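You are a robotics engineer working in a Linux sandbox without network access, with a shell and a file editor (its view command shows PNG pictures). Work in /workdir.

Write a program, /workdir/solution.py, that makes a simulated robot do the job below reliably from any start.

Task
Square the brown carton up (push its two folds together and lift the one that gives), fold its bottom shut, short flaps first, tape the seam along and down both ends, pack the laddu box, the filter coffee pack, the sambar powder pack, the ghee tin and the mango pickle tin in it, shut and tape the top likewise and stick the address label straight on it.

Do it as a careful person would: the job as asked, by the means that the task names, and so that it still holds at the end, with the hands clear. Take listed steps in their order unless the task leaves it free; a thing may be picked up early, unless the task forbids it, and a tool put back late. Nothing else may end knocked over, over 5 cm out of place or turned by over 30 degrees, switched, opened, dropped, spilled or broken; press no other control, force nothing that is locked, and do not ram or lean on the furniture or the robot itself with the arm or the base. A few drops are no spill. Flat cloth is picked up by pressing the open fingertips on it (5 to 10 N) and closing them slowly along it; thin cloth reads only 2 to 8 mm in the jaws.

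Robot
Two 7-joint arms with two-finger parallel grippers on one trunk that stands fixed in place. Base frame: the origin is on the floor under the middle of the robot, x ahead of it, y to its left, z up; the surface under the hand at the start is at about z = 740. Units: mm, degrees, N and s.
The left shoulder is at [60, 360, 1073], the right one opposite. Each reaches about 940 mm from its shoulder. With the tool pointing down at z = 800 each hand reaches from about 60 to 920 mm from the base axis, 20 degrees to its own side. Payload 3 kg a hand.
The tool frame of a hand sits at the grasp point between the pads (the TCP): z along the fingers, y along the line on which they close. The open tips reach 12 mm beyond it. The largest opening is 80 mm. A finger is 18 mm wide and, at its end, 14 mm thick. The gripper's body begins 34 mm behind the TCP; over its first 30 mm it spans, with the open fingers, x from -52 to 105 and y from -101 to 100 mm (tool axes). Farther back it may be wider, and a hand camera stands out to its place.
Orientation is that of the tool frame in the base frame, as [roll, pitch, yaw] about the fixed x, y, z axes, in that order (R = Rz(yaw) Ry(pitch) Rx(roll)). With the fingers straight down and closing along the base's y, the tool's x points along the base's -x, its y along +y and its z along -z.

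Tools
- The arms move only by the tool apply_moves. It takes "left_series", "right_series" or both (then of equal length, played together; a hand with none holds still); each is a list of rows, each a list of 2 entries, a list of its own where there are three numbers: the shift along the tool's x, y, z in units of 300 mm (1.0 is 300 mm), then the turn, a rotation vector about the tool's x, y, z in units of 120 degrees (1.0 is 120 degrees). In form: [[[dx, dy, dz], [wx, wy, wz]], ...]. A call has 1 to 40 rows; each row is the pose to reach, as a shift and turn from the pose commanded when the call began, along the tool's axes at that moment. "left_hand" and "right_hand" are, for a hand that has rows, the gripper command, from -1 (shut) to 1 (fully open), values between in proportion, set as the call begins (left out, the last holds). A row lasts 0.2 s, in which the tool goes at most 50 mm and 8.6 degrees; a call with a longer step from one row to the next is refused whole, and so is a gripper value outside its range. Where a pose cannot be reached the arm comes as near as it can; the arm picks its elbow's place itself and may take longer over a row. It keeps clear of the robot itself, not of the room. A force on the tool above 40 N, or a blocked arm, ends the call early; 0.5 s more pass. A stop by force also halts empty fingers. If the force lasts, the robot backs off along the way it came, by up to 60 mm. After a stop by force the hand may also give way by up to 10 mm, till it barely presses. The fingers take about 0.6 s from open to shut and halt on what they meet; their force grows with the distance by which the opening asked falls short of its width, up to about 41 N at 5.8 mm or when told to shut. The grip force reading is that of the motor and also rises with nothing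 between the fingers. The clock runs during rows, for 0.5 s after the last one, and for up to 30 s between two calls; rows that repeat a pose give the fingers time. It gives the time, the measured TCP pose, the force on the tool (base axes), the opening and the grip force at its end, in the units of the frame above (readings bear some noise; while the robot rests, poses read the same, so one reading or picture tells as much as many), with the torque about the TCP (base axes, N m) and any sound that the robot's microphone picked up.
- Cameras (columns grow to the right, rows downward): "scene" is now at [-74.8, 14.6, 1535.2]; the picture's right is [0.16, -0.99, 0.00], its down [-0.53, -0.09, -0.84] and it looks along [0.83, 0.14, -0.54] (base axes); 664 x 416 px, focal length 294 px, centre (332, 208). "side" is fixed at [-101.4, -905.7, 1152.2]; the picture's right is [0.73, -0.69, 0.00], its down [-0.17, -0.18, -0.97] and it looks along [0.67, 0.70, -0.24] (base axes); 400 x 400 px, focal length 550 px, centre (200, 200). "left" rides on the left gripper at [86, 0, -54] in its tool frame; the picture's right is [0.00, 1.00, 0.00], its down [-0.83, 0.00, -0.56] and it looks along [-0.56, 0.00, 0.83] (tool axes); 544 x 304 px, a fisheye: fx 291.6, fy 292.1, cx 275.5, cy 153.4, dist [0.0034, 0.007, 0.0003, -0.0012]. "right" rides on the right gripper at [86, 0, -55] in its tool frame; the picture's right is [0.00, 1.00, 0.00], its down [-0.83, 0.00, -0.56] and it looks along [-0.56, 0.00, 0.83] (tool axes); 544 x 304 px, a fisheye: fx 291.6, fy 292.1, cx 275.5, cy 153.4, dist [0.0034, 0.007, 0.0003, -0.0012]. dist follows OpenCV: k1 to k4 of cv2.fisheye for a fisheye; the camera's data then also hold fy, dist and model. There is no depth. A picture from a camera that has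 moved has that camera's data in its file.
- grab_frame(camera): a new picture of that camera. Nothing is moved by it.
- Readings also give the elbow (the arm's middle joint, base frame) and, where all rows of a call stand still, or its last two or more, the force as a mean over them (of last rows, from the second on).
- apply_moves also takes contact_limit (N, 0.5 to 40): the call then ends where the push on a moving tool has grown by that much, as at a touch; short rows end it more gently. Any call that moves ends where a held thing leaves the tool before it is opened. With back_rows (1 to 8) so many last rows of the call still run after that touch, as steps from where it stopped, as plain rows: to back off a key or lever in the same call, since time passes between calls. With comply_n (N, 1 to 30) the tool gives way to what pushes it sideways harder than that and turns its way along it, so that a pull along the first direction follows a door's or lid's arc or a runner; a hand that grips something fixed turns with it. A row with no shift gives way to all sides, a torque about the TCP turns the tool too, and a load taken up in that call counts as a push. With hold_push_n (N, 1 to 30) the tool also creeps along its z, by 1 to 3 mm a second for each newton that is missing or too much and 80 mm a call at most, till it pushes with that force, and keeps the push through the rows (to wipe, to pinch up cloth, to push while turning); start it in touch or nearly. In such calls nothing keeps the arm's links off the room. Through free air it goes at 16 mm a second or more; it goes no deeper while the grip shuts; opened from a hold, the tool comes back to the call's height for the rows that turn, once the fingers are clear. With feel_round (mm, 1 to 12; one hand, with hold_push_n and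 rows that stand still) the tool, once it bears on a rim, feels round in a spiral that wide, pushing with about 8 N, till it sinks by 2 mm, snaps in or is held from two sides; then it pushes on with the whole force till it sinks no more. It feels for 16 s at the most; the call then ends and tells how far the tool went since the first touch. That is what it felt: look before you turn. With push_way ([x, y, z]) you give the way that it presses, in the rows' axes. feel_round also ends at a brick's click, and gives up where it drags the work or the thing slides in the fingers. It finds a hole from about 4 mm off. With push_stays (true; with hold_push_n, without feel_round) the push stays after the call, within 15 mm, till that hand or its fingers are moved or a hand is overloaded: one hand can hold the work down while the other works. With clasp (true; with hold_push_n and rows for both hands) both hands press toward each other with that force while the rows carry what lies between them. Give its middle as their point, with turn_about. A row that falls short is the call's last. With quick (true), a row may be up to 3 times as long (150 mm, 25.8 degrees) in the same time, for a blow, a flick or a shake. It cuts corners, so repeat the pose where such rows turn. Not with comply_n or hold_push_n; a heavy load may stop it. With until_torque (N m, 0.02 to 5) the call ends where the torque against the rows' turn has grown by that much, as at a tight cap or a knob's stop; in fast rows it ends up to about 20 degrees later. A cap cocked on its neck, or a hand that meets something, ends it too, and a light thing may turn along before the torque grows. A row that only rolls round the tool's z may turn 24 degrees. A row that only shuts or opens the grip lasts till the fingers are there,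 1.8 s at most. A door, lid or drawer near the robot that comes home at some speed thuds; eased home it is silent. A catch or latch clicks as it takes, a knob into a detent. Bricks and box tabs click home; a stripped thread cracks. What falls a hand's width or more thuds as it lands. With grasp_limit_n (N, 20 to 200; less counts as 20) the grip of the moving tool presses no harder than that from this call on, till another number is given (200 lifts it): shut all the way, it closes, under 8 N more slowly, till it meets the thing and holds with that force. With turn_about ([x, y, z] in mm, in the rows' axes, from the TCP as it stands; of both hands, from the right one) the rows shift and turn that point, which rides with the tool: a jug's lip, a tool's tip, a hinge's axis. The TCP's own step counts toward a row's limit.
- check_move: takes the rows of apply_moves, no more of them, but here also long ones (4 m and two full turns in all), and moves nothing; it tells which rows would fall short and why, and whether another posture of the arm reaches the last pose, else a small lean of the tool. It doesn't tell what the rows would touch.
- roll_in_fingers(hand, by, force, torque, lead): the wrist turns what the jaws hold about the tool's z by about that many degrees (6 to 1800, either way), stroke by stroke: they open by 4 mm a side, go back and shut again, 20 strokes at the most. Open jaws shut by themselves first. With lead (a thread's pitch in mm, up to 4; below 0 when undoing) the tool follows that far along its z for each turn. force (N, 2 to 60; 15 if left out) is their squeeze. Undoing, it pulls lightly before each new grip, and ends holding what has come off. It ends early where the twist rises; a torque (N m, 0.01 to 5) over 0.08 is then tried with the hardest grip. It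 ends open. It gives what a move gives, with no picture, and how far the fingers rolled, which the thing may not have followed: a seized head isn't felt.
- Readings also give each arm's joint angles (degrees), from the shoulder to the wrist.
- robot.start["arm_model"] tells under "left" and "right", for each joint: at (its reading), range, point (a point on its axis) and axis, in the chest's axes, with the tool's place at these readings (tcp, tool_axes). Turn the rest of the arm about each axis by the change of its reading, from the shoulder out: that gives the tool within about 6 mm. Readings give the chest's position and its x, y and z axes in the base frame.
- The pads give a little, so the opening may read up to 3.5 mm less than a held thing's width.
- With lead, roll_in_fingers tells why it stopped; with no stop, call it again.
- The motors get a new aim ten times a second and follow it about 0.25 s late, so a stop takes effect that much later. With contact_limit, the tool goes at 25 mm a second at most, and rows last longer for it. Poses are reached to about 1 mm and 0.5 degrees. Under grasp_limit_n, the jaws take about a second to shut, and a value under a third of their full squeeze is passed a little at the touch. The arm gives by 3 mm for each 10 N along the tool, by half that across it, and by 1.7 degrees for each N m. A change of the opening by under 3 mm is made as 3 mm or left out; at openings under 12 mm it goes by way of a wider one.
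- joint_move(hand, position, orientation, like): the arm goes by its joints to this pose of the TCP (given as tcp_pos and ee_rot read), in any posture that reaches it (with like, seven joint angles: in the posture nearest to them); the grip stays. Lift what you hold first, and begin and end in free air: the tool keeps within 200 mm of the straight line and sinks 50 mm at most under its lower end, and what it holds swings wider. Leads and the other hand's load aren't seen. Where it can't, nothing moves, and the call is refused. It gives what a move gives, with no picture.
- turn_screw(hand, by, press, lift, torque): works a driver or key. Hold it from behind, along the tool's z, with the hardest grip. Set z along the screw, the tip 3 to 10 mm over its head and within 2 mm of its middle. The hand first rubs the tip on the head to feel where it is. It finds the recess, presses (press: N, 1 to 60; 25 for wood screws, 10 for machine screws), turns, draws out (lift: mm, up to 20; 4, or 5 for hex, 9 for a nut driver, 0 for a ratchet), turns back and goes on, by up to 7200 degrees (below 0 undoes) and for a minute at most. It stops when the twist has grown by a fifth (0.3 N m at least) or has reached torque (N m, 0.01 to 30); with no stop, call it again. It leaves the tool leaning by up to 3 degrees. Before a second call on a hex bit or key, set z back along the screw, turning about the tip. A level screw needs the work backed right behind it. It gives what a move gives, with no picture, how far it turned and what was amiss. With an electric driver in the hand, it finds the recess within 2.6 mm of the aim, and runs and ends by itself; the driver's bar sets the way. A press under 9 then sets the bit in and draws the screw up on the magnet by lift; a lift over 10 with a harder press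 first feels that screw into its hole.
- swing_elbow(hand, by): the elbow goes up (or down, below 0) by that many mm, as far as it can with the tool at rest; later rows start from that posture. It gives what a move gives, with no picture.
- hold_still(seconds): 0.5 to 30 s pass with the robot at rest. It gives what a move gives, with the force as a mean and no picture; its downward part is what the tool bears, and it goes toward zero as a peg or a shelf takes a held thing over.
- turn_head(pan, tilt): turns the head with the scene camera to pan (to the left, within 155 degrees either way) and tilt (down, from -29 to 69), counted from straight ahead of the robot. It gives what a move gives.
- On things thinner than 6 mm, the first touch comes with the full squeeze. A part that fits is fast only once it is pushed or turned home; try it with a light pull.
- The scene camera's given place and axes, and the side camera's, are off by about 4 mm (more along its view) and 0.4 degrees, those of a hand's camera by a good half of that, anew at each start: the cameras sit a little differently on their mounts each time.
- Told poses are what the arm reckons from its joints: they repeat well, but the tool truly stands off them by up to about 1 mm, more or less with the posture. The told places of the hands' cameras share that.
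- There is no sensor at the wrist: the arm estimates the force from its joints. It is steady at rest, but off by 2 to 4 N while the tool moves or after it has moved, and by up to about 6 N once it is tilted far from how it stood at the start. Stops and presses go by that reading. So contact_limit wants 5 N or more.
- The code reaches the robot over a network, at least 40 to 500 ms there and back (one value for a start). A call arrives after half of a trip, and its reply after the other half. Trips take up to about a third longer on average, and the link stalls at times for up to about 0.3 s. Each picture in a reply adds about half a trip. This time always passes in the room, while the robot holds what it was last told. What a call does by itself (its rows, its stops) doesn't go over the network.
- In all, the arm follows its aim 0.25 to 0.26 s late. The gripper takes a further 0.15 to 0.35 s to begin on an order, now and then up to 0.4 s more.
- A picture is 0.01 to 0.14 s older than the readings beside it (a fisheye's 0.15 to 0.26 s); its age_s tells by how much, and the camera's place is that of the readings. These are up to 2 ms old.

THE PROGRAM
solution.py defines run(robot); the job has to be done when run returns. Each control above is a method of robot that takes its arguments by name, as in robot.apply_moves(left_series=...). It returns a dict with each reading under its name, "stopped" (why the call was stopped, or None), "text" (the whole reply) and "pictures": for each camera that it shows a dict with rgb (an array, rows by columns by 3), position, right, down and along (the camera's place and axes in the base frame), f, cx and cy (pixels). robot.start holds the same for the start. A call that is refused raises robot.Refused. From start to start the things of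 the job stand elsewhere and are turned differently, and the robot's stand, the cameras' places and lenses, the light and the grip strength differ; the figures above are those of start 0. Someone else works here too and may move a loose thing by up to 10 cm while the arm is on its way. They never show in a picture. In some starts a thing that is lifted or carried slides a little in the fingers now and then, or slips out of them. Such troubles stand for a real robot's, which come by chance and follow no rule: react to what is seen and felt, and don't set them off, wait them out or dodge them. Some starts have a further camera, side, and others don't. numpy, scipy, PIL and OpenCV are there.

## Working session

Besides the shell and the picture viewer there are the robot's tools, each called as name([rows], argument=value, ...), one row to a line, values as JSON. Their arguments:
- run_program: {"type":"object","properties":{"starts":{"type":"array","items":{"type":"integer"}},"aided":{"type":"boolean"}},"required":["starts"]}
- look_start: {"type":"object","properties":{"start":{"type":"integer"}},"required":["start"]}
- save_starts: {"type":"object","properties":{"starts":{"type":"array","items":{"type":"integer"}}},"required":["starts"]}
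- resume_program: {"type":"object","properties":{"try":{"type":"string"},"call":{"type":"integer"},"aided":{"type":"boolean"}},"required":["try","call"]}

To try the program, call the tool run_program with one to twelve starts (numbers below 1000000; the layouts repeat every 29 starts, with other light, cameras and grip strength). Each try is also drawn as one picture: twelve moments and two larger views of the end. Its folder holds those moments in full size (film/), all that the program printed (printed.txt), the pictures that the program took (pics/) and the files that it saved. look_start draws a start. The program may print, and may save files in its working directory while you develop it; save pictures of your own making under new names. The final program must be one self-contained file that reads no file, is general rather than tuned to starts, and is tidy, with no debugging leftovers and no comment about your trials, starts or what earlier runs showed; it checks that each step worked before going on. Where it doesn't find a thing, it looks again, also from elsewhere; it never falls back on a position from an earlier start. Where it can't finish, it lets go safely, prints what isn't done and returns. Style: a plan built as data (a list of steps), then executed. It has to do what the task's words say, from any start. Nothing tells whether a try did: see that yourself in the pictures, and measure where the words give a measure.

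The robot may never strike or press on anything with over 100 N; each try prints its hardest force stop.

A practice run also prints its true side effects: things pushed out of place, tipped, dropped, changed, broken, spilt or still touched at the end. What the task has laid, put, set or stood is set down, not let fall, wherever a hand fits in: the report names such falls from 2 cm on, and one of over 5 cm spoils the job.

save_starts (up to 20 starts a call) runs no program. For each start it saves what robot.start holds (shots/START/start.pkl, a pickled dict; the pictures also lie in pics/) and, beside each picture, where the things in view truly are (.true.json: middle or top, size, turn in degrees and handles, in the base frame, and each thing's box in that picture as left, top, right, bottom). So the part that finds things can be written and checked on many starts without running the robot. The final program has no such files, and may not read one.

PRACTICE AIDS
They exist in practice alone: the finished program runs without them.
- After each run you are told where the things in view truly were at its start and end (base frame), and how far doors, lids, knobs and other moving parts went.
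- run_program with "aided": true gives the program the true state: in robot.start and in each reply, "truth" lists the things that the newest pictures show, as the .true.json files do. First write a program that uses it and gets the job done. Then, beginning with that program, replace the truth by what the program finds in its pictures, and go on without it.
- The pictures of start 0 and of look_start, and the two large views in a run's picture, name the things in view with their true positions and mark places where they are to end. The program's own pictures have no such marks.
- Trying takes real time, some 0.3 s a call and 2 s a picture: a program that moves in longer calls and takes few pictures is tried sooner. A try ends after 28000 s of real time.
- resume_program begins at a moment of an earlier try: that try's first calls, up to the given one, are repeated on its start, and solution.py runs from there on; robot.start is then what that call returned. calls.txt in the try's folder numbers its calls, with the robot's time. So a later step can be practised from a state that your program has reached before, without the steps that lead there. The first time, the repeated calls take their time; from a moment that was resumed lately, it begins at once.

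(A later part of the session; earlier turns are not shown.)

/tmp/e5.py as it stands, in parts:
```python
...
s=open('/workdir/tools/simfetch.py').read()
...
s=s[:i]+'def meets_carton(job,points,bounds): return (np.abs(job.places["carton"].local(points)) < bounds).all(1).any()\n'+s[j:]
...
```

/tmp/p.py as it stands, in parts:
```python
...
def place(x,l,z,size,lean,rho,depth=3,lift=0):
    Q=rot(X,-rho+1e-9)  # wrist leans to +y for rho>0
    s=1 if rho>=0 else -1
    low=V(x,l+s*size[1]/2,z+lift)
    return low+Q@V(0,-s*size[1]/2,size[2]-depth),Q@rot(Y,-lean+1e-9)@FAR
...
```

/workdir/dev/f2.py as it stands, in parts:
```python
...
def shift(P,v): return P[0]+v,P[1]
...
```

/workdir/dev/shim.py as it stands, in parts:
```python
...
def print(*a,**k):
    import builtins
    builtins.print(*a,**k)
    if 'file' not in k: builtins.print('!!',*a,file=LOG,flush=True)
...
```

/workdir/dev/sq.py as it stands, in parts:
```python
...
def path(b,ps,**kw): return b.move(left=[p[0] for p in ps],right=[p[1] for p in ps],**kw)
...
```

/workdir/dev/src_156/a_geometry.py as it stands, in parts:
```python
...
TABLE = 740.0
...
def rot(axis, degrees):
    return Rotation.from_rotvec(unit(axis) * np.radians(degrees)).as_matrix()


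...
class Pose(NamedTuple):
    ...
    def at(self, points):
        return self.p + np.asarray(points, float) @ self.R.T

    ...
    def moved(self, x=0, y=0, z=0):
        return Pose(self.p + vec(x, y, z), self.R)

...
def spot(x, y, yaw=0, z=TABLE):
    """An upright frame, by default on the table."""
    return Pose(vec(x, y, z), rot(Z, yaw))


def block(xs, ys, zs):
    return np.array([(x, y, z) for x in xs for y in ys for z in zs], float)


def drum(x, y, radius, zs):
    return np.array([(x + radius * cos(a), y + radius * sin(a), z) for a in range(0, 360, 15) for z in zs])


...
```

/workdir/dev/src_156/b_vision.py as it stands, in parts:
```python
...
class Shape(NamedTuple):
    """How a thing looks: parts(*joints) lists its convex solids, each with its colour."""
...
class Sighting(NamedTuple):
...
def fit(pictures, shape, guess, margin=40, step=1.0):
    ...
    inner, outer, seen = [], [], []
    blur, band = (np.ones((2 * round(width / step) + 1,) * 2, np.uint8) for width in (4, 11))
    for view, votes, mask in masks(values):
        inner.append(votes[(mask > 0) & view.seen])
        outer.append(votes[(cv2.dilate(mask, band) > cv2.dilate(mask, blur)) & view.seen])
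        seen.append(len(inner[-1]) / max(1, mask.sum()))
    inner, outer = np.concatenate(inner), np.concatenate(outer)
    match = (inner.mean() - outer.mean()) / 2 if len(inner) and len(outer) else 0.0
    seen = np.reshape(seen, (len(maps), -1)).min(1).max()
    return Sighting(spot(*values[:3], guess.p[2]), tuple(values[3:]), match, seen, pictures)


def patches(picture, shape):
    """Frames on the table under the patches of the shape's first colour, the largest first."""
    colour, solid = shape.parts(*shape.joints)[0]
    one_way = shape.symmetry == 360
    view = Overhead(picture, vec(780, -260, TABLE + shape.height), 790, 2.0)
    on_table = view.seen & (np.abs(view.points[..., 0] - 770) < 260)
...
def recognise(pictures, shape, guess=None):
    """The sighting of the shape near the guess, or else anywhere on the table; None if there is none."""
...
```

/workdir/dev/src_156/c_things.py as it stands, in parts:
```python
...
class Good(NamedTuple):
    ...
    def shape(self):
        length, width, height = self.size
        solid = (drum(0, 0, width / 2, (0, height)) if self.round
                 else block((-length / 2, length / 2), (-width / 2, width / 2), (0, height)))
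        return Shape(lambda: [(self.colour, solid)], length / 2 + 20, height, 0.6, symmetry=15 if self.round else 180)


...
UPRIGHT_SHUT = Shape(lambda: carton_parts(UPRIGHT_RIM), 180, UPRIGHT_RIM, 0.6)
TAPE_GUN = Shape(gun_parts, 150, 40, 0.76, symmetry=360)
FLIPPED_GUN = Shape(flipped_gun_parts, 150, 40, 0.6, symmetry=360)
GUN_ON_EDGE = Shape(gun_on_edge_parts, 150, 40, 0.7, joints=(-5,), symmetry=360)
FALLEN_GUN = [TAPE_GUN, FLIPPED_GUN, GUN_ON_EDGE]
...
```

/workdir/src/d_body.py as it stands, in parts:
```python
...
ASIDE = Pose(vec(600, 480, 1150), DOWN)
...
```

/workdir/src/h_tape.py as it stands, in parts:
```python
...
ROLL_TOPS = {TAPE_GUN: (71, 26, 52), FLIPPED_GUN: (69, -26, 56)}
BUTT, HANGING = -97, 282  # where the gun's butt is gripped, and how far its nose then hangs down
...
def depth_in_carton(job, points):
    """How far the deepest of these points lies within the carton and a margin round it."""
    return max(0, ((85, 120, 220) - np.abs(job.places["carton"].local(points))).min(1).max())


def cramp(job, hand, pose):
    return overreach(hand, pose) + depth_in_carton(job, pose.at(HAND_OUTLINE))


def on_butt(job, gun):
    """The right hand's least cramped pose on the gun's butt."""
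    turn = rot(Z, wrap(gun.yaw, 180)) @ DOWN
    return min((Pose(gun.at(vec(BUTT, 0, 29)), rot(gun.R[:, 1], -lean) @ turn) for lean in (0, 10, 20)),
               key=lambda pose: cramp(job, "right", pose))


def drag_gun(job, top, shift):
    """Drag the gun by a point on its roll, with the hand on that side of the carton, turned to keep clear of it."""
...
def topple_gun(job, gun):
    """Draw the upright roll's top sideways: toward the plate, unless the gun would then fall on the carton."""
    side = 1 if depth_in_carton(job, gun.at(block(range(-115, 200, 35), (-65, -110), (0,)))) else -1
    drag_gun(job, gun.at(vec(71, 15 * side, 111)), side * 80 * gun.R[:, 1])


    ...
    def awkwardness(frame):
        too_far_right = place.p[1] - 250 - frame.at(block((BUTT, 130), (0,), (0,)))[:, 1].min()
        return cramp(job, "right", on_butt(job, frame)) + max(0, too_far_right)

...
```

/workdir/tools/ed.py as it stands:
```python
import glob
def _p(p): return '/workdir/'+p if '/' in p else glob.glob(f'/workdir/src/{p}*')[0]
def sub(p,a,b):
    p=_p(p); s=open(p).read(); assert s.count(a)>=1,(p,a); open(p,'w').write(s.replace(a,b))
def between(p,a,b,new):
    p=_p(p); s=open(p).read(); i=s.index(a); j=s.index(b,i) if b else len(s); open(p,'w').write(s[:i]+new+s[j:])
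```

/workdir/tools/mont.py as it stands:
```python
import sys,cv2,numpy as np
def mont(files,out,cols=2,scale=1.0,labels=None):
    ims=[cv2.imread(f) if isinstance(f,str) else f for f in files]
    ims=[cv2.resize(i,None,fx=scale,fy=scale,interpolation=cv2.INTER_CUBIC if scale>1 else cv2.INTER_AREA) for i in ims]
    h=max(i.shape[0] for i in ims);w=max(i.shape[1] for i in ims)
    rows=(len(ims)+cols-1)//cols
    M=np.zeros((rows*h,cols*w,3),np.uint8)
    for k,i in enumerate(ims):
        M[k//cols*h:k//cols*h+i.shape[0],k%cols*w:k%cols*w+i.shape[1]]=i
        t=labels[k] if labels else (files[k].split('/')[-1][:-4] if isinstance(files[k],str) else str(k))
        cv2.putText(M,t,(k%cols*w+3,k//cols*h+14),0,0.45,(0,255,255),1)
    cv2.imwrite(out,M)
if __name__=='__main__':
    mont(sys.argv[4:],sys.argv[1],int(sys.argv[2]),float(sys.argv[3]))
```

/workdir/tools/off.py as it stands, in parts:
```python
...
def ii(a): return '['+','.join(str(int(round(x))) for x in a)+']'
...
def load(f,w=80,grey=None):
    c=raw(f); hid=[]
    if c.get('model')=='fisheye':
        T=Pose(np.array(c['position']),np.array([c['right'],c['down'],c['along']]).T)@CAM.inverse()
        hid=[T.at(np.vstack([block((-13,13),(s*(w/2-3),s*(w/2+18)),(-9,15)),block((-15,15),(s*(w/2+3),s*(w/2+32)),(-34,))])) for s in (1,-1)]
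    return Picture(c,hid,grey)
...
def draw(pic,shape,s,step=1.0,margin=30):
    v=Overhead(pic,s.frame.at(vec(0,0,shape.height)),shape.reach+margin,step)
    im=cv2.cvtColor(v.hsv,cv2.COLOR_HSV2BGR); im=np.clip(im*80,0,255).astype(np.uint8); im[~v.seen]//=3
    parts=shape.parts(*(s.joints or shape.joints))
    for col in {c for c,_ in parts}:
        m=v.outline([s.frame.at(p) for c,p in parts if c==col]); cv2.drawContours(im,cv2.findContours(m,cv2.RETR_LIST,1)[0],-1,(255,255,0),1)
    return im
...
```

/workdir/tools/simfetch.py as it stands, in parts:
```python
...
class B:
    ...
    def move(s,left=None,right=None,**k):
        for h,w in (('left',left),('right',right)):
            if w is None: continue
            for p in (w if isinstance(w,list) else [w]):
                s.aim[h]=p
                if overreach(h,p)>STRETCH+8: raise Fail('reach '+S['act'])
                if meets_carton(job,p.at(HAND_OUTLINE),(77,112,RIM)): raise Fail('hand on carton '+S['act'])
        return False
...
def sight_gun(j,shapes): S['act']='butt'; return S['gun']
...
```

```bash
cd /workdir; grep -v '^#[0-9]* [JL]' runs/158_start2074/log.txt | grep -v 'NONE\|see UPTURNED_SHUT' | cut -c1-170 | sed -n '14,80p'
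```

```text
#34 R[758,-518,964] e[-1,-2,-6]/0 | C[577,-218,866]-6  
#44 R[757,-492,972] | C[577,-218,866]-6  
   see TAPE_GUN [779,-443] -125.6  m0.90 s1.00  
#46 R[836,-365,814] w61.7 | C[577,-218,866]-6  
#47 R[836,-364,770] | C[577,-218,866]-6  
#48 R[836,-364,770] w22.1 g22 | C[577,-218,866]-6  
#49 R[680,-586,1072] F[-1,0,-5] | C[577,-218,866]-6  red[668,-633,937]-126t69 
#50 R[681,-585,1072] F[-3,-1,-4] | C[577,-218,866]-6  red[680,-568,930]-117t90 
#51 R[743,-528,1042] F[0,0,-5] | C[577,-218,866]-6  red[786,-523,897]-16t73 
#52 R[551,-477,856] | C[577,-218,866]-6  red[690,-498,804]-15t14 
#53 R[621,-496,793] | C[577,-218,866]-6  red[765,-517,771]-15t2 
#54 R[621,-496,786] e[0,-1,13]/0 q[-39,34,22,124,-39,17,-150] | C[577,-218,866]-6  red[765,-517,769]-15 stopped in row 4 (right hand): the force on the tool changed by as
#55 R[621,-496,786] w62.0 | C[577,-218,866]-6  
#56 R[620,-495,1019] | C[577,-218,866]-6  
RESULT ok
#62 R[705,-510,972] | C[577,-218,866]-6  
   see TAPE_GUN [728,-527] -15.2  m0.86 s0.99  
#65 R[630,-381,1050] | C[577,-218,866]-6  
#66 R[804,-521,844] w20.1 | C[577,-218,866]-6  
#67 R[804,-522,810] e[0,-1,10]/0 | C[577,-218,866]-6  stopped in row 9 (right hand): the force on the tool changed by as much as was asked; the 
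#68 R[722,-409,810] F[0,-1,11] | C[577,-218,866]-6  red[683,-405,769]-15 
#69 R[721,-408,963] e[-1,1,-7]/0 F[-3,-2,-2] | C[577,-218,866]-6  
PLACED
#82 R[621,-399,972] | C[577,-218,866]-6  
   see TAPE_GUN [646,-414] -15.1  m0.76 s0.99  
#85 R[629,-380,1051] | C[577,-218,866]-6  
#86 R[721,-408,844] w20.1 | C[577,-218,866]-6  
#87 R[721,-408,810] e[0,0,10]/0 | C[577,-218,866]-6  stopped in row 9 (right hand): the force on the tool changed by as much as was asked; the 
#88 R[654,-408,810] F[3,2,10] | C[577,-218,866]-6  red[615,-405,769]-15 
#89 R[652,-408,964] e[-2,0,-6]/0 | C[577,-218,866]-6  
#99 R[554,-398,972] | C[577,-218,866]-6  
   see TAPE_GUN [578,-414] -14.7  m0.76 s0.99  
#101 R[484,-388,815] w62.0 | C[577,-218,866]-6  
#102 R[484,-389,768] | C[577,-218,866]-6  
#103 R[484,-389,769] w22.1 g21 | C[577,-218,866]-6  
#104 R[680,-585,1071] F[-2,1,-5] | C[576,-215,866]-6  red[728,-579,942]-15t70 
#105 R[680,-584,1072] F[-1,1,-5] | C[576,-215,866]-6  red[674,-568,935]-160t91 
#106 R[743,-516,1042] F[-3,0,-3] | C[576,-215,866]-6  red[789,-491,907]10t69 
#107 R[548,-550,857] | C[576,-215,866]-6  red[678,-511,807]9t15 
#108 R[620,-537,793] | C[576,-215,866]-6  red[754,-498,773]9t2 
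#109 R[621,-538,778] e[1,-1,5]/0 | C[576,-215,866]-6  red[755,-498,771]10t4 stopped in row 4 (right hand): the force on the tool changed by as much as was asked; the 
#110 R[619,-537,776] w62.0 | C[576,-215,866]-6  red[754,-498,769]10 
#111 R[617,-537,1018] | C[576,-215,866]-6  
RESULT ok
```

```bash
cd /workdir; cat > /tmp/e7.py <<'E'
exec(open('/workdir/tools/ed.py').read())
between('h_tape','def draw_gun(','''    butt = on_butt(job, gun)
''','''def awkwardness(job, gun, place):
    """How far the gun lies from where the hand can lift it by its butt."""
    too_far_right = place.p[1] - 250 - gun.at(BUTT * X)[1]
    return cramp(job, "right", on_butt(job, gun)) + max(0, too_far_right)


def draw_gun(job, gun, place):
    """Slide the gun, past the carton and well on the table, to where it lies less awkwardly and nearer its place."""
    top = gun.at(ROLL_TOPS[job.shapes["tape gun"]])
    outline = np.vstack([gun.at(block(range(-115, 200, 35), (-15, 15), (0,))), drum(*top[:2], 55, (TABLE,))])

    def cost(shift):
        on_the_way = depth_in_carton(job, np.vstack([outline + share * shift for share in (0.4, 0.7, 1)]))
        return (4 * on_the_way + 4 * max(0, 630 - top[0] - shift[0]) + np.linalg.norm(top + shift - place.p) / 5
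                + sum(awkwardness(job, gun.moved(*share * shift), place) for share in (0.8, 1)))

    drag_gun(job, top, min((length * rot(Z, bearing) @ X for length in range(40, 191, 30)
                            for bearing in range(0, 360, 15)), key=cost))


def grip_butt(job, place):
    """Grip the gun's butt lightly, so that the gun can swing in the fingers, or else make it easier to get at."""
    body = job.body
    body.move(left=ASIDE)
    gun = sight_gun(job, FALLEN_GUN)
    if job.shapes["tape gun"] is GUN_ON_EDGE:
        topple_gun(job, gun)
        return False
    if awkwardness(job, gun, place):
        draw_gun(job, gun, place)
        return False
''')
E
python3 /tmp/e7.py; N=1000 python3 tools/simfetch.py 1 right 3
cat > /tmp/t4.py <<'E'
exec(open('/workdir/tools/off.py').read())
from multiprocessing import Pool
def one(R):
    fs=sorted(f for f in glob.glob(R+'/pics/*_right.json') if 'true' not in f); out=[]; g=None
    for f in fs:
        c=json.load(open(f)); n=int(os.path.basename(f).split('_')[0]); e=np.array(c['position'])
        if n==0: continue
        if g is None: g=load(f[:-5]).grey
        home=np.linalg.norm(e-(514,-340,1204))<12
        if not(home or (e[1]<-330 and 1000<e[2]<1140 and c['along'][2]<-0.88)): continue
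        p=load(f[:-5],grey=g); s=recognise([p],TAPE_GUN._replace(least_match=0.55))
        if s and s.match<0.8:
            r=[recognise([p],sh._replace(least_match=0.3)) for sh in FALLEN_GUN[1:]]
            fn=f'/tmp/gm/{os.path.basename(R)}_{n}.png'; cv2.imwrite(fn,draw(p,TAPE_GUN,s,1.6,60))
            out.append(f"{os.path.basename(R)}_{n} {'far' if home else 'near'} m{s.match:.2f} s{s.seen:.2f} "+' '.join(f'{x.match*x.seen:.2f}' if x else '-' for x in r))
    return out
os.makedirs('/tmp/gm',exist_ok=True)
Rs=[R for R in sorted(glob.glob('/workdir/runs/*')) if os.path.exists(R+'/printed.txt') and os.path.isdir(R+'/pics') and ('tape the' in open(R+'/printed.txt').read() or '/15' in R)]
print(len(Rs))
with Pool(2) as P:
    for o in P.map(one,Rs):
        for l in o: print(l)
E
time python3 /tmp/t4.py
```

```text
Counter({'ok': 994, 'hand on carton draw': 4, 'gun dragged into carton': 2}) [(0, 37), (1, 561), (2, 380), (3, 16)]
('hand on carton draw', '[205,-199]', 109, 'H', 178, ['draw'], '[179,-228]', 109)
('hand on carton draw', '[233,-242]', 146, 'F', 178, ['draw'], '[161,-267]', 146)
('hand on carton draw', '[171,-237]', 137, 'F', 178, ['draw'], '[161,-249]', 137)
('gun dragged into carton', '[252,-211]', 135, 'H', 178, ['draw'], '[221,-232]', 135)
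('gun dragged into carton', '[244,-210]', 145, 'H', 178, ['draw'], '[244,-210]', 145)
42
123_start129_293 far m0.57 s1.00 0.42 0.86
123_start129_376 far m0.73 s1.00 0.42 0.57
132_start1376_282 near m0.72 s1.00 - -
155_start2074_260 far m0.77 s1.00 0.47 0.44
155_start2074_279 far m0.75 s1.00 0.43 0.47
155_start2074_300 far m0.76 s1.00 0.43 0.47
155_start2074_318 far m0.76 s1.00 0.42 0.48
155_start2074_336 far m0.80 s1.00 0.48 0.48
157_start2074_261 far m0.75 s1.00 0.41 0.41
158_start2074_261 far m0.79 s1.00 0.48 -
158_start2074_318 far m0.76 s0.96 0.39 0.41
158_start2074_328 near m0.76 s0.99 0.35 0.30
158_start2074_339 far m0.79 s0.71 - 0.26
158_start2074_346 near m0.76 s0.99 0.37 0.42
real	4m9.235s
user	6m35.627s
sys	0m10.911s
```

```bash
cd /workdir; python3 tools/mont.py v/a.png 4 1.2 /tmp/gm/{123_start129_293,123_start129_376,132_start1376_282,155_start2074_279}.png
```

```text
(no output)
```

View /workdir/v/a.png

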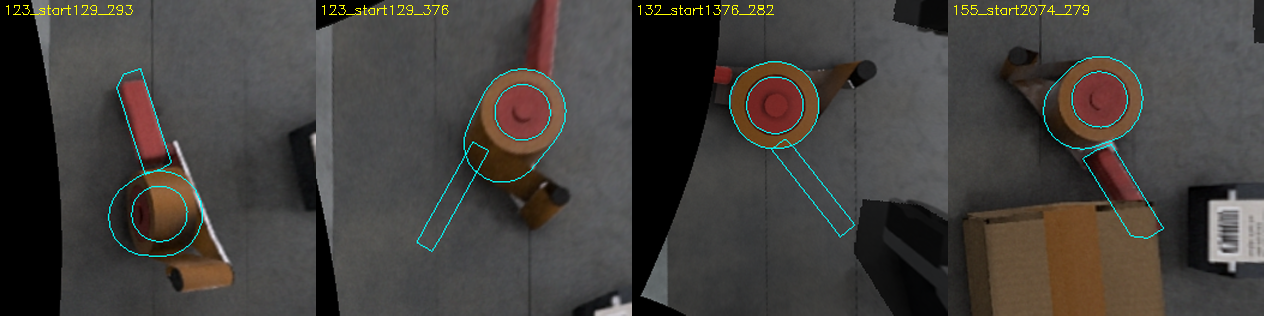

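```bash
cd /workdir; cat > /tmp/e8.py <<'E'
exec(open('/workdir/tools/ed.py').read())
sub('b_vision','''    seen = np.reshape(seen, (len(maps), -1)).min(1).max()
    return Sighting(spot(*values[:3], guess.p[2]), tuple(values[3:]), match, seen, pictures)
''','''    seen = np.reshape(seen, (len(maps), -1)).min(1).max()
    frame = spot(*values[:3], guess.p[2])
    if shape.symmetry == 360:  # its first part tells which way it points, so that part has to be there
        colour, solid = shape.parts(*values[3:])[0]
        pointer = np.concatenate([votes[view.outline([frame.at(solid)]) > 0]
                                  for view, own, votes in evidence if own == colour])
        match *= pointer.sum() > -0.2 * len(pointer)
    return Sighting(frame, tuple(values[3:]), match, seen, pictures)
''')
sub('c_things','Shape(gun_parts, 150, 40, 0.76,','Shape(gun_parts, 150, 40, 0.67,')
E
python3 /tmp/e8.py; cat > /tmp/t5.py <<'E'
exec(open('/workdir/tools/off.py').read())
for R,ns in (('123_start129',(293,376)),('132_start1376',(282,)),('155_start2074',(260,279)),('158_start2074',(328,339,346)),('148_start2074',(216,223,234,239))):
    R='/workdir/runs/'+R; fs=sorted(f for f in glob.glob(R+'/pics/*_right.json') if 'true' not in f); g=load(fs[1][:-5]).grey if '2074' not in R else np.float32([70.8,66.9,64.4])
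    for n in ns:
        p=load(f'{R}/pics/{n:03d}_right',grey=g)
        print(R[-13:],n,[f"{k}{ii(s.frame.p[:2])}{s.frame.yaw:.0f} m{s.match:.2f} s{s.seen:.2f}" for k,sh in zip('HFE',FALLEN_GUN) if (s:=recognise([p],sh))])
# survey pictures
from multiprocessing import Pool
def one(R):
    fs=sorted(f for f in glob.glob(R+'/pics/*_[lr][ei]*.json') if 'true' not in f and '/000_' not in f)[:2]
    return os.path.basename(R),[f"{ii(s.frame.p[:2])}{s.frame.yaw:.0f} m{s.match:.2f}" if (s:=recognise([load(f[:-5])],TAPE_GUN)) else '-' for f in fs]
with Pool(2) as P:
    for o in P.map(one,sorted(glob.glob('/workdir/runs/139_*')+glob.glob('/workdir/runs/145_*'))): print(*o)
E
python3 /tmp/t5.py
```

```text
/123_start129 293 ['E[659,-458]84 m0.86 s1.00']
/123_start129 376 ['H[807,-811]97 m0.83 s1.00']
132_start1376 282 ['H[611,-769]9 m0.87 s0.65']
155_start2074 260 ['H[752,-409]-120 m0.77 s1.00']
155_start2074 279 ['H[756,-409]-122 m0.75 s1.00']
158_start2074 328 ['H[646,-414]-15 m0.76 s0.99']
158_start2074 339 ['H[579,-415]-15 m0.79 s0.71']
158_start2074 346 ['H[578,-414]-15 m0.76 s0.99']
148_start2074 216 ['F[834,-449]-103 m0.63 s0.62']
148_start2074 223 ['E[829,-438]-110 m0.85 s0.87']
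148_start2074 234 ['F[835,-452]-104 m0.62 s1.00']
148_start2074 239 ['F[836,-452]-104 m0.62 s1.00']
139_start2030 ['-', '[749,-536]12 m0.89']
139_start2031 ['[769,-540]-14 m0.84', '[767,-531]-12 m0.88']
139_start2032 ['[747,-514]-6 m0.85', '[743,-507]-5 m0.88']
139_start2033 ['[713,-489]1 m0.85', '[710,-491]2 m0.89']
139_start2034 ['-', '[811,-616]15 m0.89']
139_start2035 ['[738,-485]-8 m0.87', '[739,-480]-7 m0.88']
139_start2036 ['-', '[697,-565]10 m0.88']
139_start2037 ['[800,-447]3 m0.90', '[802,-443]5 m0.88']
139_start2038 ['-', '[734,-537]10 m0.88']
139_start2039 ['[837,-559]79 m0.70', '[760,-533]20 m0.90']
139_start2040 ['-', '[761,-553]22 m0.91']
139_start2041 ['-', '[732,-533]-0 m0.88']
145_start2042 ['-', '[774,-539]31 m0.91']
145_start2043 ['-', '[717,-752]9 m0.92']
145_start2044 ['[805,-488]-17 m0.85', '[813,-491]-16 m0.89']
145_start2045 ['-', '[709,-519]10 m0.88']
145_start2059 ['-', '[749,-544]11 m0.88']
145_start2060 ['[777,-532]-14 m0.84', '[762,-523]-12 m0.88']
145_start2061 ['[740,-513]-6 m0.85', '[744,-512]-5 m0.88']
145_start2062 ['[714,-482]2 m0.86', '[710,-488]3 m0.89']
145_start2063 ['-', '[815,-619]16 m0.91']
145_start2064 ['[740,-485]-8 m0.87', '[737,-486]-7 m0.89']
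145_start2065 ['-', '[700,-570]10 m0.88']
145_start2066 ['[798,-444]3 m0.88', '[799,-440]4 m0.87']
```

```bash
cd /workdir; sed -i 's/Shape(gun_parts, 150, 40, 0.67,/Shape(gun_parts, 150, 40, 0.71,/' src/c_things.py; ./res.sh - ; ./mkfinal.sh; python3 tools/lint.py; md5sum solution.py; wc -l solution.py; cp solution.py dev/final_d.py; rm -rf dev/src_159; cp -r src dev/src_159; df -h /workdir | tail -1
```

```text
unused def run
undefined []
5f2511881caf5f568ce98285ebc3f619  solution.py
1794 solution.py
/dev/vda        252G  6.1G   76G   8% /
```

run_program(starts=[2080,2081,2088,2089,2090,2091,2092,2093,2094,2095,2096,2097])

```text
start 2080: the program ran to its end; ended at 901 s after 407 calls; force stops 0; side effects: none; picture: runs/159_start2080/film.png
truly, at the start (base frame, mm): brown carton middle [715.0, -65.0, 742.0], turned -90.0 degrees; laddu box middle [630.0, 240.0, 757.0], turned 2.0 degrees; brown carton inside top [670.0, -65.0, 818.0], turned -90.0 degrees; filter coffee pack middle [630.0, 130.0, 758.0], turned 2.0 degrees; sambar powder pack middle [775.0, 240.0, 755.0], turned 2.0 degrees; ghee tin middle [755.0, 135.0, 760.0], turned -90.0 degrees; mango pickle tin middle [850.0, 135.0, 760.0], turned -90.0 degrees; address label middle [920.0, -310.0, 815.0], turned -90.0 degrees; brown carton right bottom flap middle [630.0, -250.0, 744.0], turned to -0.0 degrees (shut 90.0, open 0.0); brown carton back bottom flap middle [626.0, -215.0, 751.0], turned to 0.0 degrees (shut 90.0, open 0.0); brown carton right wall middle [715.0, -251.0, 744.0], turned to 2.0 degrees (shut 90.0, open 0.0); brown carton back wall middle [715.0, -215.0, 751.0], turned to 178.0 degrees (shut 90.0, open 0.0); brown carton right top flap middle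 [800.0, -250.0, 744.0], turned to -0.0 degrees (shut 90.0, open 0.0); brown carton back top flap middle [804.0, -215.0, 751.0], turned to 0.0 degrees (shut 90.0, open 0.0); red tape gun middle [744.0, -496.0, 769.0], turned 10.0 degrees; brown carton front bottom flap middle [626.0, -65.0, 742.0], turned to 0.0 degrees (shut 90.0, open 0.0)
truly, at the end (base frame, mm): brown carton middle [761.0, -123.0, 792.0], turned -96.0 degrees; laddu box middle [692.0, -155.0, 764.0], turned -4.0 degrees; brown carton inside top [685.0, -115.0, 748.0], turned -96.0 degrees; filter coffee pack middle [699.0, -70.0, 765.0], turned -5.0 degrees; sambar powder pack middle [698.0, -74.0, 798.0], turned -4.0 degrees; ghee tin middle [660.0, -153.0, 802.0], turned -86.0 degrees; mango pickle tin middle [717.0, -156.0, 802.0], turned -85.0 degrees; address label middle [654.0, -119.0, 845.0], turned -6.0 degrees; brown carton right top flap middle [677.0, -190.0, 839.0], turned to 89.7 degrees (shut 90.0, open 0.0); brown carton left top flap middle [693.0, -43.0, 839.0], turned to 89.7 degrees (shut 90.0, open 0.0); brown carton right wall middle [674.0, -228.0, 792.0], turned to 88.9 degrees (shut 90.0, open 0.0); brown carton back top flap middle [646.0, -114.0, 843.0], turned to 90.0 degrees (shut 90.0, open 0.0); brown carton left wall middle [696.0, -5.0, 792.0], turned to 88.9 degrees (shut 90.0, open 0.0); brown carton front top flap middle [723.0, -119.0, 843.0], turned to 90.0 degrees (shut 90.0, open 0.0); brown carton back wall middle [608.0, -110.0, 792.0], turned to 91.1 degrees (shut 90.0, open 0.0); brown carton right bottom flap middle [677.0, -190.0, 745.0], turned to 89.7 degrees (shut 90.0, open 0.0)
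truly, parts that move: brown carton right bottom flap turns from 90 (shut) to 0 (open) degrees: -0 at the start, -0.1 to 133.1 on the way, 89.7 at the end; brown carton back bottom flap turns from 90 (shut) to 0 (open) degrees: 0 at the start, 0 to 90.3 on the way, 90 at the end; brown carton right wall turns from 90 (shut) to 0 (open) degrees: 2 at the start, 2 to 135 on the way, 88.9 at the end; brown carton back wall turns from 90 (shut) to 0 (open) degrees: 178 at the start, 45 to 178 on the way, 91.1 at the end; brown carton right top flap turns from 90 (shut) to 0 (open) degrees: -0 at the start, -103.6 to 101.6 on the way, 89.7 at the end; brown carton back top flap turns from 90 (shut) to 0 (open) degrees: 0 at the start, -101 to 90.1 on the way, 90 at the end; brown carton front bottom flap turns from 90 (shut) to 0 (open) degrees: 0 at the start, 0 to 90.3 on the way, 90 at the end; brown carton left bottom flap turns from 90 (shut) to 0 (open) degrees: 0 at the start, 0 to 142.1 on the way, 89.7 at the end
Trouble in 'pack the ghee tin': the arm stopped: stopped in row 8 (left hand): the held thing left the tool; the commanded pose is now the measured one
The carton is packed, taped and labelled.

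start 2081: the program ran to its end; ended at 888 s after 382 calls; force stops 0; side effects: none; picture: runs/159_start2081/film.png
truly, at the start (base frame, mm): brown carton middle [715.0, -65.0, 742.0], turned -90.0 degrees; laddu box middle [630.0, 240.0, 757.0], turned 2.0 degrees; brown carton inside top [670.0, -65.0, 818.0], turned -90.0 degrees; filter coffee pack middle [630.0, 130.0, 758.0], turned 2.0 degrees; sambar powder pack middle [775.0, 240.0, 755.0], turned 2.0 degrees; ghee tin middle [755.0, 135.0, 760.0], turned -90.0 degrees; mango pickle tin middle [850.0, 135.0, 760.0], turned -90.0 degrees; address label middle [920.0, -310.0, 815.0], turned -90.0 degrees; brown carton back bottom flap middle [626.0, -215.0, 751.0], turned to 0.0 degrees (shut 90.0, open 0.0); brown carton front bottom flap middle [626.0, -65.0, 742.0], turned to 0.0 degrees (shut 90.0, open 0.0); brown carton back wall middle [715.0, -215.0, 751.0], turned to 178.0 degrees (shut 90.0, open 0.0); brown carton left bottom flap middle [630.0, -30.0, 748.0], turned to 0.0 degrees (shut 90.0, open 0.0); brown carton left wall middle [715.0, -30.0, 748.0], turned to 2.0 degrees (shut 90.0, open 0.0); brown carton back top flap middle [804.0, -215.0, 751.0], turned to 0.0 degrees (shut 90.0, open 0.0); brown carton front top flap middle [804.0, -65.0, 742.0], turned to 0.0 degrees (shut 90.0, open 0.0); brown carton left top flap middle [800.0, -30.0, 748.0], turned to 0.0 degrees (shut 90.0, open 0.0)
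truly, at the end (base frame, mm): brown carton middle [750.0, -132.0, 792.0], turned -90.0 degrees; laddu box middle [678.0, -174.0, 765.0], turned 0.0 degrees; brown carton inside top [673.0, -131.0, 748.0], turned -90.0 degrees; filter coffee pack middle [678.0, -89.0, 765.0], turned -1.0 degrees; sambar powder pack middle [676.0, -91.0, 798.0], turned 0.0 degrees; ghee tin middle [647.0, -172.0, 802.0], turned -78.0 degrees; mango pickle tin middle [704.0, -168.0, 802.0], turned -80.0 degrees; address label middle [640.0, -124.0, 845.0], turned 0.0 degrees; brown carton right top flap middle [673.0, -205.0, 839.0], turned to 89.9 degrees (shut 90.0, open 0.0); brown carton left top flap middle [673.0, -57.0, 839.0], turned to 89.9 degrees (shut 90.0, open 0.0); brown carton back top flap middle [634.0, -130.0, 843.0], turned to 90.2 degrees (shut 90.0, open 0.0); brown carton right wall middle [672.0, -243.0, 792.0], turned to 90.3 degrees (shut 90.0, open 0.0); brown carton front top flap middle [712.0, -132.0, 843.0], turned to 90.2 degrees (shut 90.0, open 0.0); brown carton left wall middle [674.0, -19.0, 792.0], turned to 90.3 degrees (shut 90.0, open 0.0); brown carton back wall middle [596.0, -130.0, 792.0], turned to 89.7 degrees (shut 90.0, open 0.0); red tape gun middle [730.0, -498.0, 769.0], turned 10.0 degrees
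truly, parts that move: brown carton back bottom flap turns from 90 (shut) to 0 (open) degrees: 0 at the start, 0 to 90.3 on the way, 90 at the end; brown carton front bottom flap turns from 90 (shut) to 0 (open) degrees: 0 at the start, 0 to 90.3 on the way, 90 at the end; brown carton back wall turns from 90 (shut) to 0 (open) degrees: 178 at the start, 45 to 178 on the way, 89.7 at the end; brown carton left bottom flap turns from 90 (shut) to 0 (open) degrees: 0 at the start, 0 to 134.2 on the way, 89.7 at the end; brown carton left wall turns from 90 (shut) to 0 (open) degrees: 2 at the start, 2 to 135 on the way, 90.3 at the end; brown carton back top flap turns from 90 (shut) to 0 (open) degrees: 0 at the start, -100.9 to 90.3 on the way, 90.2 at the end; brown carton front top flap turns from 90 (shut) to 0 (open) degrees: 0 at the start, -101.4 to 90.3 on the way, 90.2 at the end; brown carton left top flap turns from 90 (shut) to 0 (open) degrees: 0 at the start, -103.5 to 100.8 on the way, 89.9 at the end
The carton is packed, taped and labelled.

start 2088: the program ran to its end; ended at 989 s after 396 calls; force stops 0; side effects: none; picture: runs/159_start2088/film.png
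truly, at the start (base frame, mm): brown carton middle [691.0, -83.0, 742.0], turned -103.0 degrees; laddu box middle [622.0, 234.0, 757.0], turned 3.0 degrees; brown carton inside top [648.0, -73.0, 818.0], turned -103.0 degrees; filter coffee pack middle [640.0, 135.0, 758.0], turned -11.0 degrees; sambar powder pack middle [863.0, 216.0, 755.0], turned 23.0 degrees; ghee tin middle [741.0, 135.0, 760.0], turned -68.0 degrees; mango pickle tin middle [884.0, 97.0, 760.0], turned -103.0 degrees; address label middle [912.0, -229.0, 815.0], turned -107.0 degrees; brown carton back bottom flap middle [572.0, -210.0, 751.0], turned to 0.0 degrees (shut 90.0, open 0.0); brown carton right bottom flap middle [568.0, -245.0, 744.0], turned to -0.0 degrees (shut 90.0, open 0.0); brown carton back wall middle [659.0, -229.0, 751.0], turned to 178.0 degrees (shut 90.0, open 0.0); brown carton back top flap middle [745.0, -249.0, 751.0], turned to 0.0 degrees (shut 90.0, open 0.0); brown carton front bottom flap middle [605.0, -64.0, 742.0], turned to 0.0 degrees (shut 90.0, open 0.0); brown carton left bottom flap middle [616.0, -30.0, 748.0], turned to 0.0 degrees (shut 90.0, open 0.0); brown carton left wall middle [699.0, -49.0, 748.0], turned to 2.0 degrees (shut 90.0, open 0.0); brown carton front top flap middle [778.0, -103.0, 742.0], turned to 0.0 degrees (shut 90.0, open 0.0)
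truly, at the end (base frame, mm): brown carton middle [762.0, 46.0, 792.0], turned -94.0 degrees; laddu box middle [688.0, 9.0, 765.0], turned -3.0 degrees; brown carton inside top [686.0, 51.0, 748.0], turned -94.0 degrees; filter coffee pack middle [692.0, 93.0, 765.0], turned -4.0 degrees; sambar powder pack middle [694.0, 91.0, 798.0], turned -3.0 degrees; ghee tin middle [658.0, 13.0, 802.0], turned -57.0 degrees; mango pickle tin middle [714.0, 10.0, 802.0], turned -94.0 degrees; address label middle [651.0, 50.0, 845.0], turned -4.0 degrees; brown carton back top flap middle [647.0, 52.0, 843.0], turned to 90.0 degrees (shut 90.0, open 0.0); brown carton left top flap middle [691.0, 124.0, 839.0], turned to 89.7 degrees (shut 90.0, open 0.0); brown carton front top flap middle [724.0, 49.0, 843.0], turned to 90.0 degrees (shut 90.0, open 0.0); brown carton right top flap middle [680.0, -23.0, 839.0], turned to 89.7 degrees (shut 90.0, open 0.0); brown carton back wall middle [609.0, 55.0, 792.0], turned to 90.7 degrees (shut 90.0, open 0.0); brown carton left wall middle [693.0, 162.0, 792.0], turned to 89.3 degrees (shut 90.0, open 0.0); brown carton right wall middle [678.0, -61.0, 792.0], turned to 89.3 degrees (shut 90.0, open 0.0); brown carton left bottom flap middle [691.0, 124.0, 745.0], turned to 89.7 degrees (shut 90.0, open 0.0)
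truly, parts that move: brown carton back bottom flap turns from 90 (shut) to 0 (open) degrees: 0 at the start, 0 to 90.3 on the way, 90 at the end; brown carton right bottom flap turns from 90 (shut) to 0 (open) degrees: -0 at the start, -0 to 135.9 on the way, 89.7 at the end; brown carton back wall turns from 90 (shut) to 0 (open) degrees: 178 at the start, 45 to 178 on the way, 90.7 at the end; brown carton back top flap turns from 90 (shut) to 0 (open) degrees: 0 at the start, -100.6 to 90 on the way, 90 at the end; brown carton front bottom flap turns from 90 (shut) to 0 (open) degrees: 0 at the start, 0 to 90.3 on the way, 90 at the end; brown carton left bottom flap turns from 90 (shut) to 0 (open) degrees: 0 at the start, 0 to 138.8 on the way, 89.7 at the end; brown carton left wall turns from 90 (shut) to 0 (open) degrees: 2 at the start, 2 to 135 on the way, 89.3 at the end; brown carton front top flap turns from 90 (shut) to 0 (open) degrees: 0 at the start, -101.7 to 90 on the way, 90 at the end
The carton is packed, taped and labelled.

start 2089: the program ran to its end; ended at 855 s after 382 calls; force stops 0; side effects: none; picture: runs/159_start2089/film.png
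truly, at the start (base frame, mm): brown carton middle [692.0, -106.0, 742.0], turned -77.0 degrees; laddu box middle [633.0, 288.0, 757.0], turned 5.0 degrees; brown carton inside top [649.0, -116.0, 818.0], turned -77.0 degrees; filter coffee pack middle [658.0, 123.0, 758.0], turned -9.0 degrees; sambar powder pack middle [823.0, 266.0, 755.0], turned -9.0 degrees; ghee tin middle [758.0, 144.0, 760.0], turned -66.0 degrees; mango pickle tin middle [868.0, 174.0, 760.0], turned -81.0 degrees; address label middle [894.0, -286.0, 815.0], turned -86.0 degrees; brown carton back bottom flap middle [638.0, -272.0, 751.0], turned to 0.0 degrees (shut 90.0, open 0.0); brown carton right bottom flap middle [650.0, -305.0, 744.0], turned to -0.0 degrees (shut 90.0, open 0.0); brown carton back wall middle [725.0, -252.0, 751.0], turned to 178.0 degrees (shut 90.0, open 0.0); brown carton front bottom flap middle [606.0, -125.0, 742.0], turned to 0.0 degrees (shut 90.0, open 0.0); brown carton left bottom flap middle [602.0, -90.0, 748.0], turned to 0.0 degrees (shut 90.0, open 0.0); brown carton back top flap middle [812.0, -233.0, 751.0], turned to 0.0 degrees (shut 90.0, open 0.0); brown carton left wall middle [685.0, -72.0, 748.0], turned to 2.0 degrees (shut 90.0, open 0.0); brown carton front top flap middle [779.0, -87.0, 742.0], turned to 0.0 degrees (shut 90.0, open 0.0)
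truly, at the end (base frame, mm): brown carton middle [761.0, -109.0, 792.0], turned -92.0 degrees; laddu box middle [688.0, -153.0, 765.0], turned -2.0 degrees; brown carton inside top [685.0, -106.0, 748.0], turned -92.0 degrees; filter coffee pack middle [692.0, -69.0, 765.0], turned -2.0 degrees; sambar powder pack middle [696.0, -70.0, 798.0], turned -3.0 degrees; ghee tin middle [660.0, -148.0, 802.0], turned -56.0 degrees; mango pickle tin middle [716.0, -153.0, 802.0], turned -75.0 degrees; address label middle [653.0, -116.0, 845.0], turned -1.0 degrees; brown carton right top flap middle [681.0, -180.0, 839.0], turned to 89.9 degrees (shut 90.0, open 0.0); brown carton left top flap middle [688.0, -33.0, 839.0], turned to 89.9 degrees (shut 90.0, open 0.0); brown carton right wall middle [680.0, -219.0, 792.0], turned to 89.3 degrees (shut 90.0, open 0.0); brown carton left wall middle [689.0, 5.0, 792.0], turned to 89.3 degrees (shut 90.0, open 0.0); brown carton back top flap middle [646.0, -106.0, 843.0], turned to 90.3 degrees (shut 90.0, open 0.0); brown carton front top flap middle [723.0, -108.0, 843.0], turned to 90.2 degrees (shut 90.0, open 0.0); brown carton back wall middle [608.0, -104.0, 792.0], turned to 90.7 degrees (shut 90.0, open 0.0); brown carton right bottom flap middle [681.0, -180.0, 745.0], turned to 89.7 degrees (shut 90.0, open 0.0)
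truly, parts that move: brown carton back bottom flap turns from 90 (shut) to 0 (open) degrees: 0 at the start, 0 to 90.3 on the way, 90 at the end; brown carton right bottom flap turns from 90 (shut) to 0 (open) degrees: -0 at the start, -0.1 to 129.6 on the way, 89.7 at the end; brown carton back wall turns from 90 (shut) to 0 (open) degrees: 178 at the start, 45 to 178 on the way, 90.7 at the end; brown carton front bottom flap turns from 90 (shut) to 0 (open) degrees: 0 at the start, -0.2 to 90.3 on the way, 90 at the end; brown carton left bottom flap turns from 90 (shut) to 0 (open) degrees: 0 at the start, 0 to 143.5 on the way, 89.7 at the end; brown carton back top flap turns from 90 (shut) to 0 (open) degrees: 0 at the start, -102 to 90.3 on the way, 90.3 at the end; brown carton left wall turns from 90 (shut) to 0 (open) degrees: 2 at the start, 2 to 135 on the way, 89.3 at the end; brown carton front top flap turns from 90 (shut) to 0 (open) degrees: 0 at the start, -101 to 90.3 on the way, 90.2 at the end
The carton is packed, taped and labelled.

start 2090: the program ran to its end; ended at 1038 s after 382 calls; force stops 0; side effects: none; picture: runs/159_start2090/film.png
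truly, at the start (base frame, mm): brown carton middle [678.0, -86.0, 742.0], turned -83.0 degrees; laddu box middle [645.0, 296.0, 757.0], turned 11.0 degrees; brown carton inside top [634.0, -91.0, 818.0], turned -83.0 degrees; filter coffee pack middle [660.0, 121.0, 758.0], turned -2.0 degrees; sambar powder pack middle [839.0, 240.0, 755.0], turned -23.0 degrees; ghee tin middle [753.0, 148.0, 760.0], turned -94.0 degrees; mango pickle tin middle [843.0, 135.0, 760.0], turned -89.0 degrees; address label middle [901.0, -281.0, 815.0], turned -118.0 degrees; brown carton back bottom flap middle [608.0, -245.0, 751.0], turned to 0.0 degrees (shut 90.0, open 0.0); brown carton back wall middle [696.0, -234.0, 751.0], turned to 178.0 degrees (shut 90.0, open 0.0); brown carton front bottom flap middle [590.0, -96.0, 742.0], turned to 0.0 degrees (shut 90.0, open 0.0); brown carton left bottom flap middle [590.0, -61.0, 748.0], turned to 0.0 degrees (shut 90.0, open 0.0); brown carton back top flap middle [784.0, -224.0, 751.0], turned to 0.0 degrees (shut 90.0, open 0.0); brown carton left wall middle [674.0, -51.0, 748.0], turned to 2.0 degrees (shut 90.0, open 0.0); brown carton front top flap middle [766.0, -75.0, 742.0], turned to 0.0 degrees (shut 90.0, open 0.0); brown carton left top flap middle [758.0, -41.0, 748.0], turned to 0.0 degrees (shut 90.0, open 0.0)
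truly, at the end (base frame, mm): brown carton middle [765.0, 71.0, 792.0], turned -94.0 degrees; laddu box middle [689.0, 27.0, 765.0], turned -3.0 degrees; filter coffee pack middle [694.0, 107.0, 765.0], turned -3.0 degrees; sambar powder pack middle [693.0, 103.0, 797.0], turned -2.0 degrees; ghee tin middle [658.0, 32.0, 802.0], turned -85.0 degrees; mango pickle tin middle [715.0, 26.0, 802.0], turned -83.0 degrees; address label middle [651.0, 71.0, 845.0], turned -3.0 degrees; brown carton back top flap middle [649.0, 76.0, 843.0], turned to 90.1 degrees (shut 90.0, open 0.0); brown carton left top flap middle [693.0, 148.0, 839.0], turned to 89.8 degrees (shut 90.0, open 0.0); brown carton front top flap middle [727.0, 73.0, 843.0], turned to 90.1 degrees (shut 90.0, open 0.0); brown carton right top flap middle [683.0, 1.0, 839.0], turned to 89.8 degrees (shut 90.0, open 0.0); brown carton back wall middle [611.0, 78.0, 792.0], turned to 90.8 degrees (shut 90.0, open 0.0); brown carton left wall middle [695.0, 186.0, 792.0], turned to 89.2 degrees (shut 90.0, open 0.0); brown carton right wall middle [681.0, -37.0, 792.0], turned to 89.2 degrees (shut 90.0, open 0.0); brown carton back bottom flap middle [649.0, 76.0, 742.0], turned to 90.0 degrees (shut 90.0, open 0.0); brown carton left bottom flap middle [693.0, 148.0, 745.0], turned to 89.7 degrees (shut 90.0, open 0.0)
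truly, parts that move: brown carton back bottom flap turns from 90 (shut) to 0 (open) degrees: 0 at the start, 0 to 90.3 on the way, 90 at the end; brown carton back wall turns from 90 (shut) to 0 (open) degrees: 178 at the start, 45 to 178 on the way, 90.8 at the end; brown carton front bottom flap turns from 90 (shut) to 0 (open) degrees: 0 at the start, 0 to 90.3 on the way, 90 at the end; brown carton left bottom flap turns from 90 (shut) to 0 (open) degrees: 0 at the start, 0 to 132.9 on the way, 89.7 at the end; brown carton back top flap turns from 90 (shut) to 0 (open) degrees: 0 at the start, -100.5 to 90.2 on the way, 90.1 at the end; brown carton left wall turns from 90 (shut) to 0 (open) degrees: 2 at the start, 2 to 135 on the way, 89.2 at the end; brown carton front top flap turns from 90 (shut) to 0 (open) degrees: 0 at the start, -101.2 to 90.2 on the way, 90.1 at the end; brown carton left top flap turns from 90 (shut) to 0 (open) degrees: 0 at the start, -103.8 to 101.9 on the way, 89.8 at the end
The carton is packed, taped and labelled.

start 2091: the program ran to its end; ended at 905 s after 390 calls; force stops 0; side effects: none; picture: runs/159_start2091/film.png
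truly, at the start (base frame, mm): brown carton middle [735.0, -113.0, 742.0], turned -123.0 degrees; laddu box middle [654.0, 303.0, 757.0], turned 23.0 degrees; brown carton inside top [698.0, -88.0, 818.0], turned -123.0 degrees; filter coffee pack middle [651.0, 181.0, 758.0], turned -22.0 degrees; sambar powder pack middle [797.0, 273.0, 755.0], turned -3.0 degrees; ghee tin middle [795.0, 99.0, 760.0], turned -91.0 degrees; mango pickle tin middle [866.0, 195.0, 760.0], turned -86.0 degrees; address label middle [897.0, -261.0, 815.0], turned -88.0 degrees; brown carton back wall middle [653.0, -238.0, 751.0], turned to 178.0 degrees (shut 90.0, open 0.0); brown carton back bottom flap middle [579.0, -189.0, 751.0], turned to 0.0 degrees (shut 90.0, open 0.0); brown carton right bottom flap middle [563.0, -221.0, 744.0], turned to -0.0 degrees (shut 90.0, open 0.0); brown carton back top flap middle [727.0, -287.0, 751.0], turned to 0.0 degrees (shut 90.0, open 0.0); brown carton front bottom flap middle [661.0, -64.0, 742.0], turned to 0.0 degrees (shut 90.0, open 0.0); brown carton left wall middle [754.0, -83.0, 748.0], turned to 2.0 degrees (shut 90.0, open 0.0); brown carton left bottom flap middle [683.0, -37.0, 748.0], turned to 0.0 degrees (shut 90.0, open 0.0); brown carton front top flap middle [809.0, -161.0, 742.0], turned to 0.0 degrees (shut 90.0, open 0.0)
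truly, at the end (base frame, mm): brown carton middle [758.0, -78.0, 792.0], turned -94.0 degrees; laddu box middle [685.0, -112.0, 764.0], turned -3.0 degrees; brown carton inside top [682.0, -73.0, 748.0], turned -94.0 degrees; filter coffee pack middle [691.0, -29.0, 765.0], turned -3.0 degrees; sambar powder pack middle [690.0, -30.0, 798.0], turned -3.0 degrees; ghee tin middle [654.0, -111.0, 802.0], turned -80.0 degrees; mango pickle tin middle [711.0, -110.0, 802.0], turned -85.0 degrees; address label middle [651.0, -69.0, 845.0], turned -4.0 degrees; brown carton left top flap middle [687.0, 0.0, 839.0], turned to 89.9 degrees (shut 90.0, open 0.0); brown carton back top flap middle [643.0, -71.0, 843.0], turned to 90.2 degrees (shut 90.0, open 0.0); brown carton right top flap middle [676.0, -147.0, 839.0], turned to 89.9 degrees (shut 90.0, open 0.0); brown carton left wall middle [689.0, 38.0, 792.0], turned to 89.4 degrees (shut 90.0, open 0.0); brown carton front top flap middle [720.0, -75.0, 843.0], turned to 90.2 degrees (shut 90.0, open 0.0); brown carton right wall middle [674.0, -185.0, 792.0], turned to 89.4 degrees (shut 90.0, open 0.0); brown carton back wall middle [605.0, -69.0, 792.0], turned to 90.6 degrees (shut 90.0, open 0.0); red tape gun middle [739.0, -467.0, 769.0], turned 3.0 degrees
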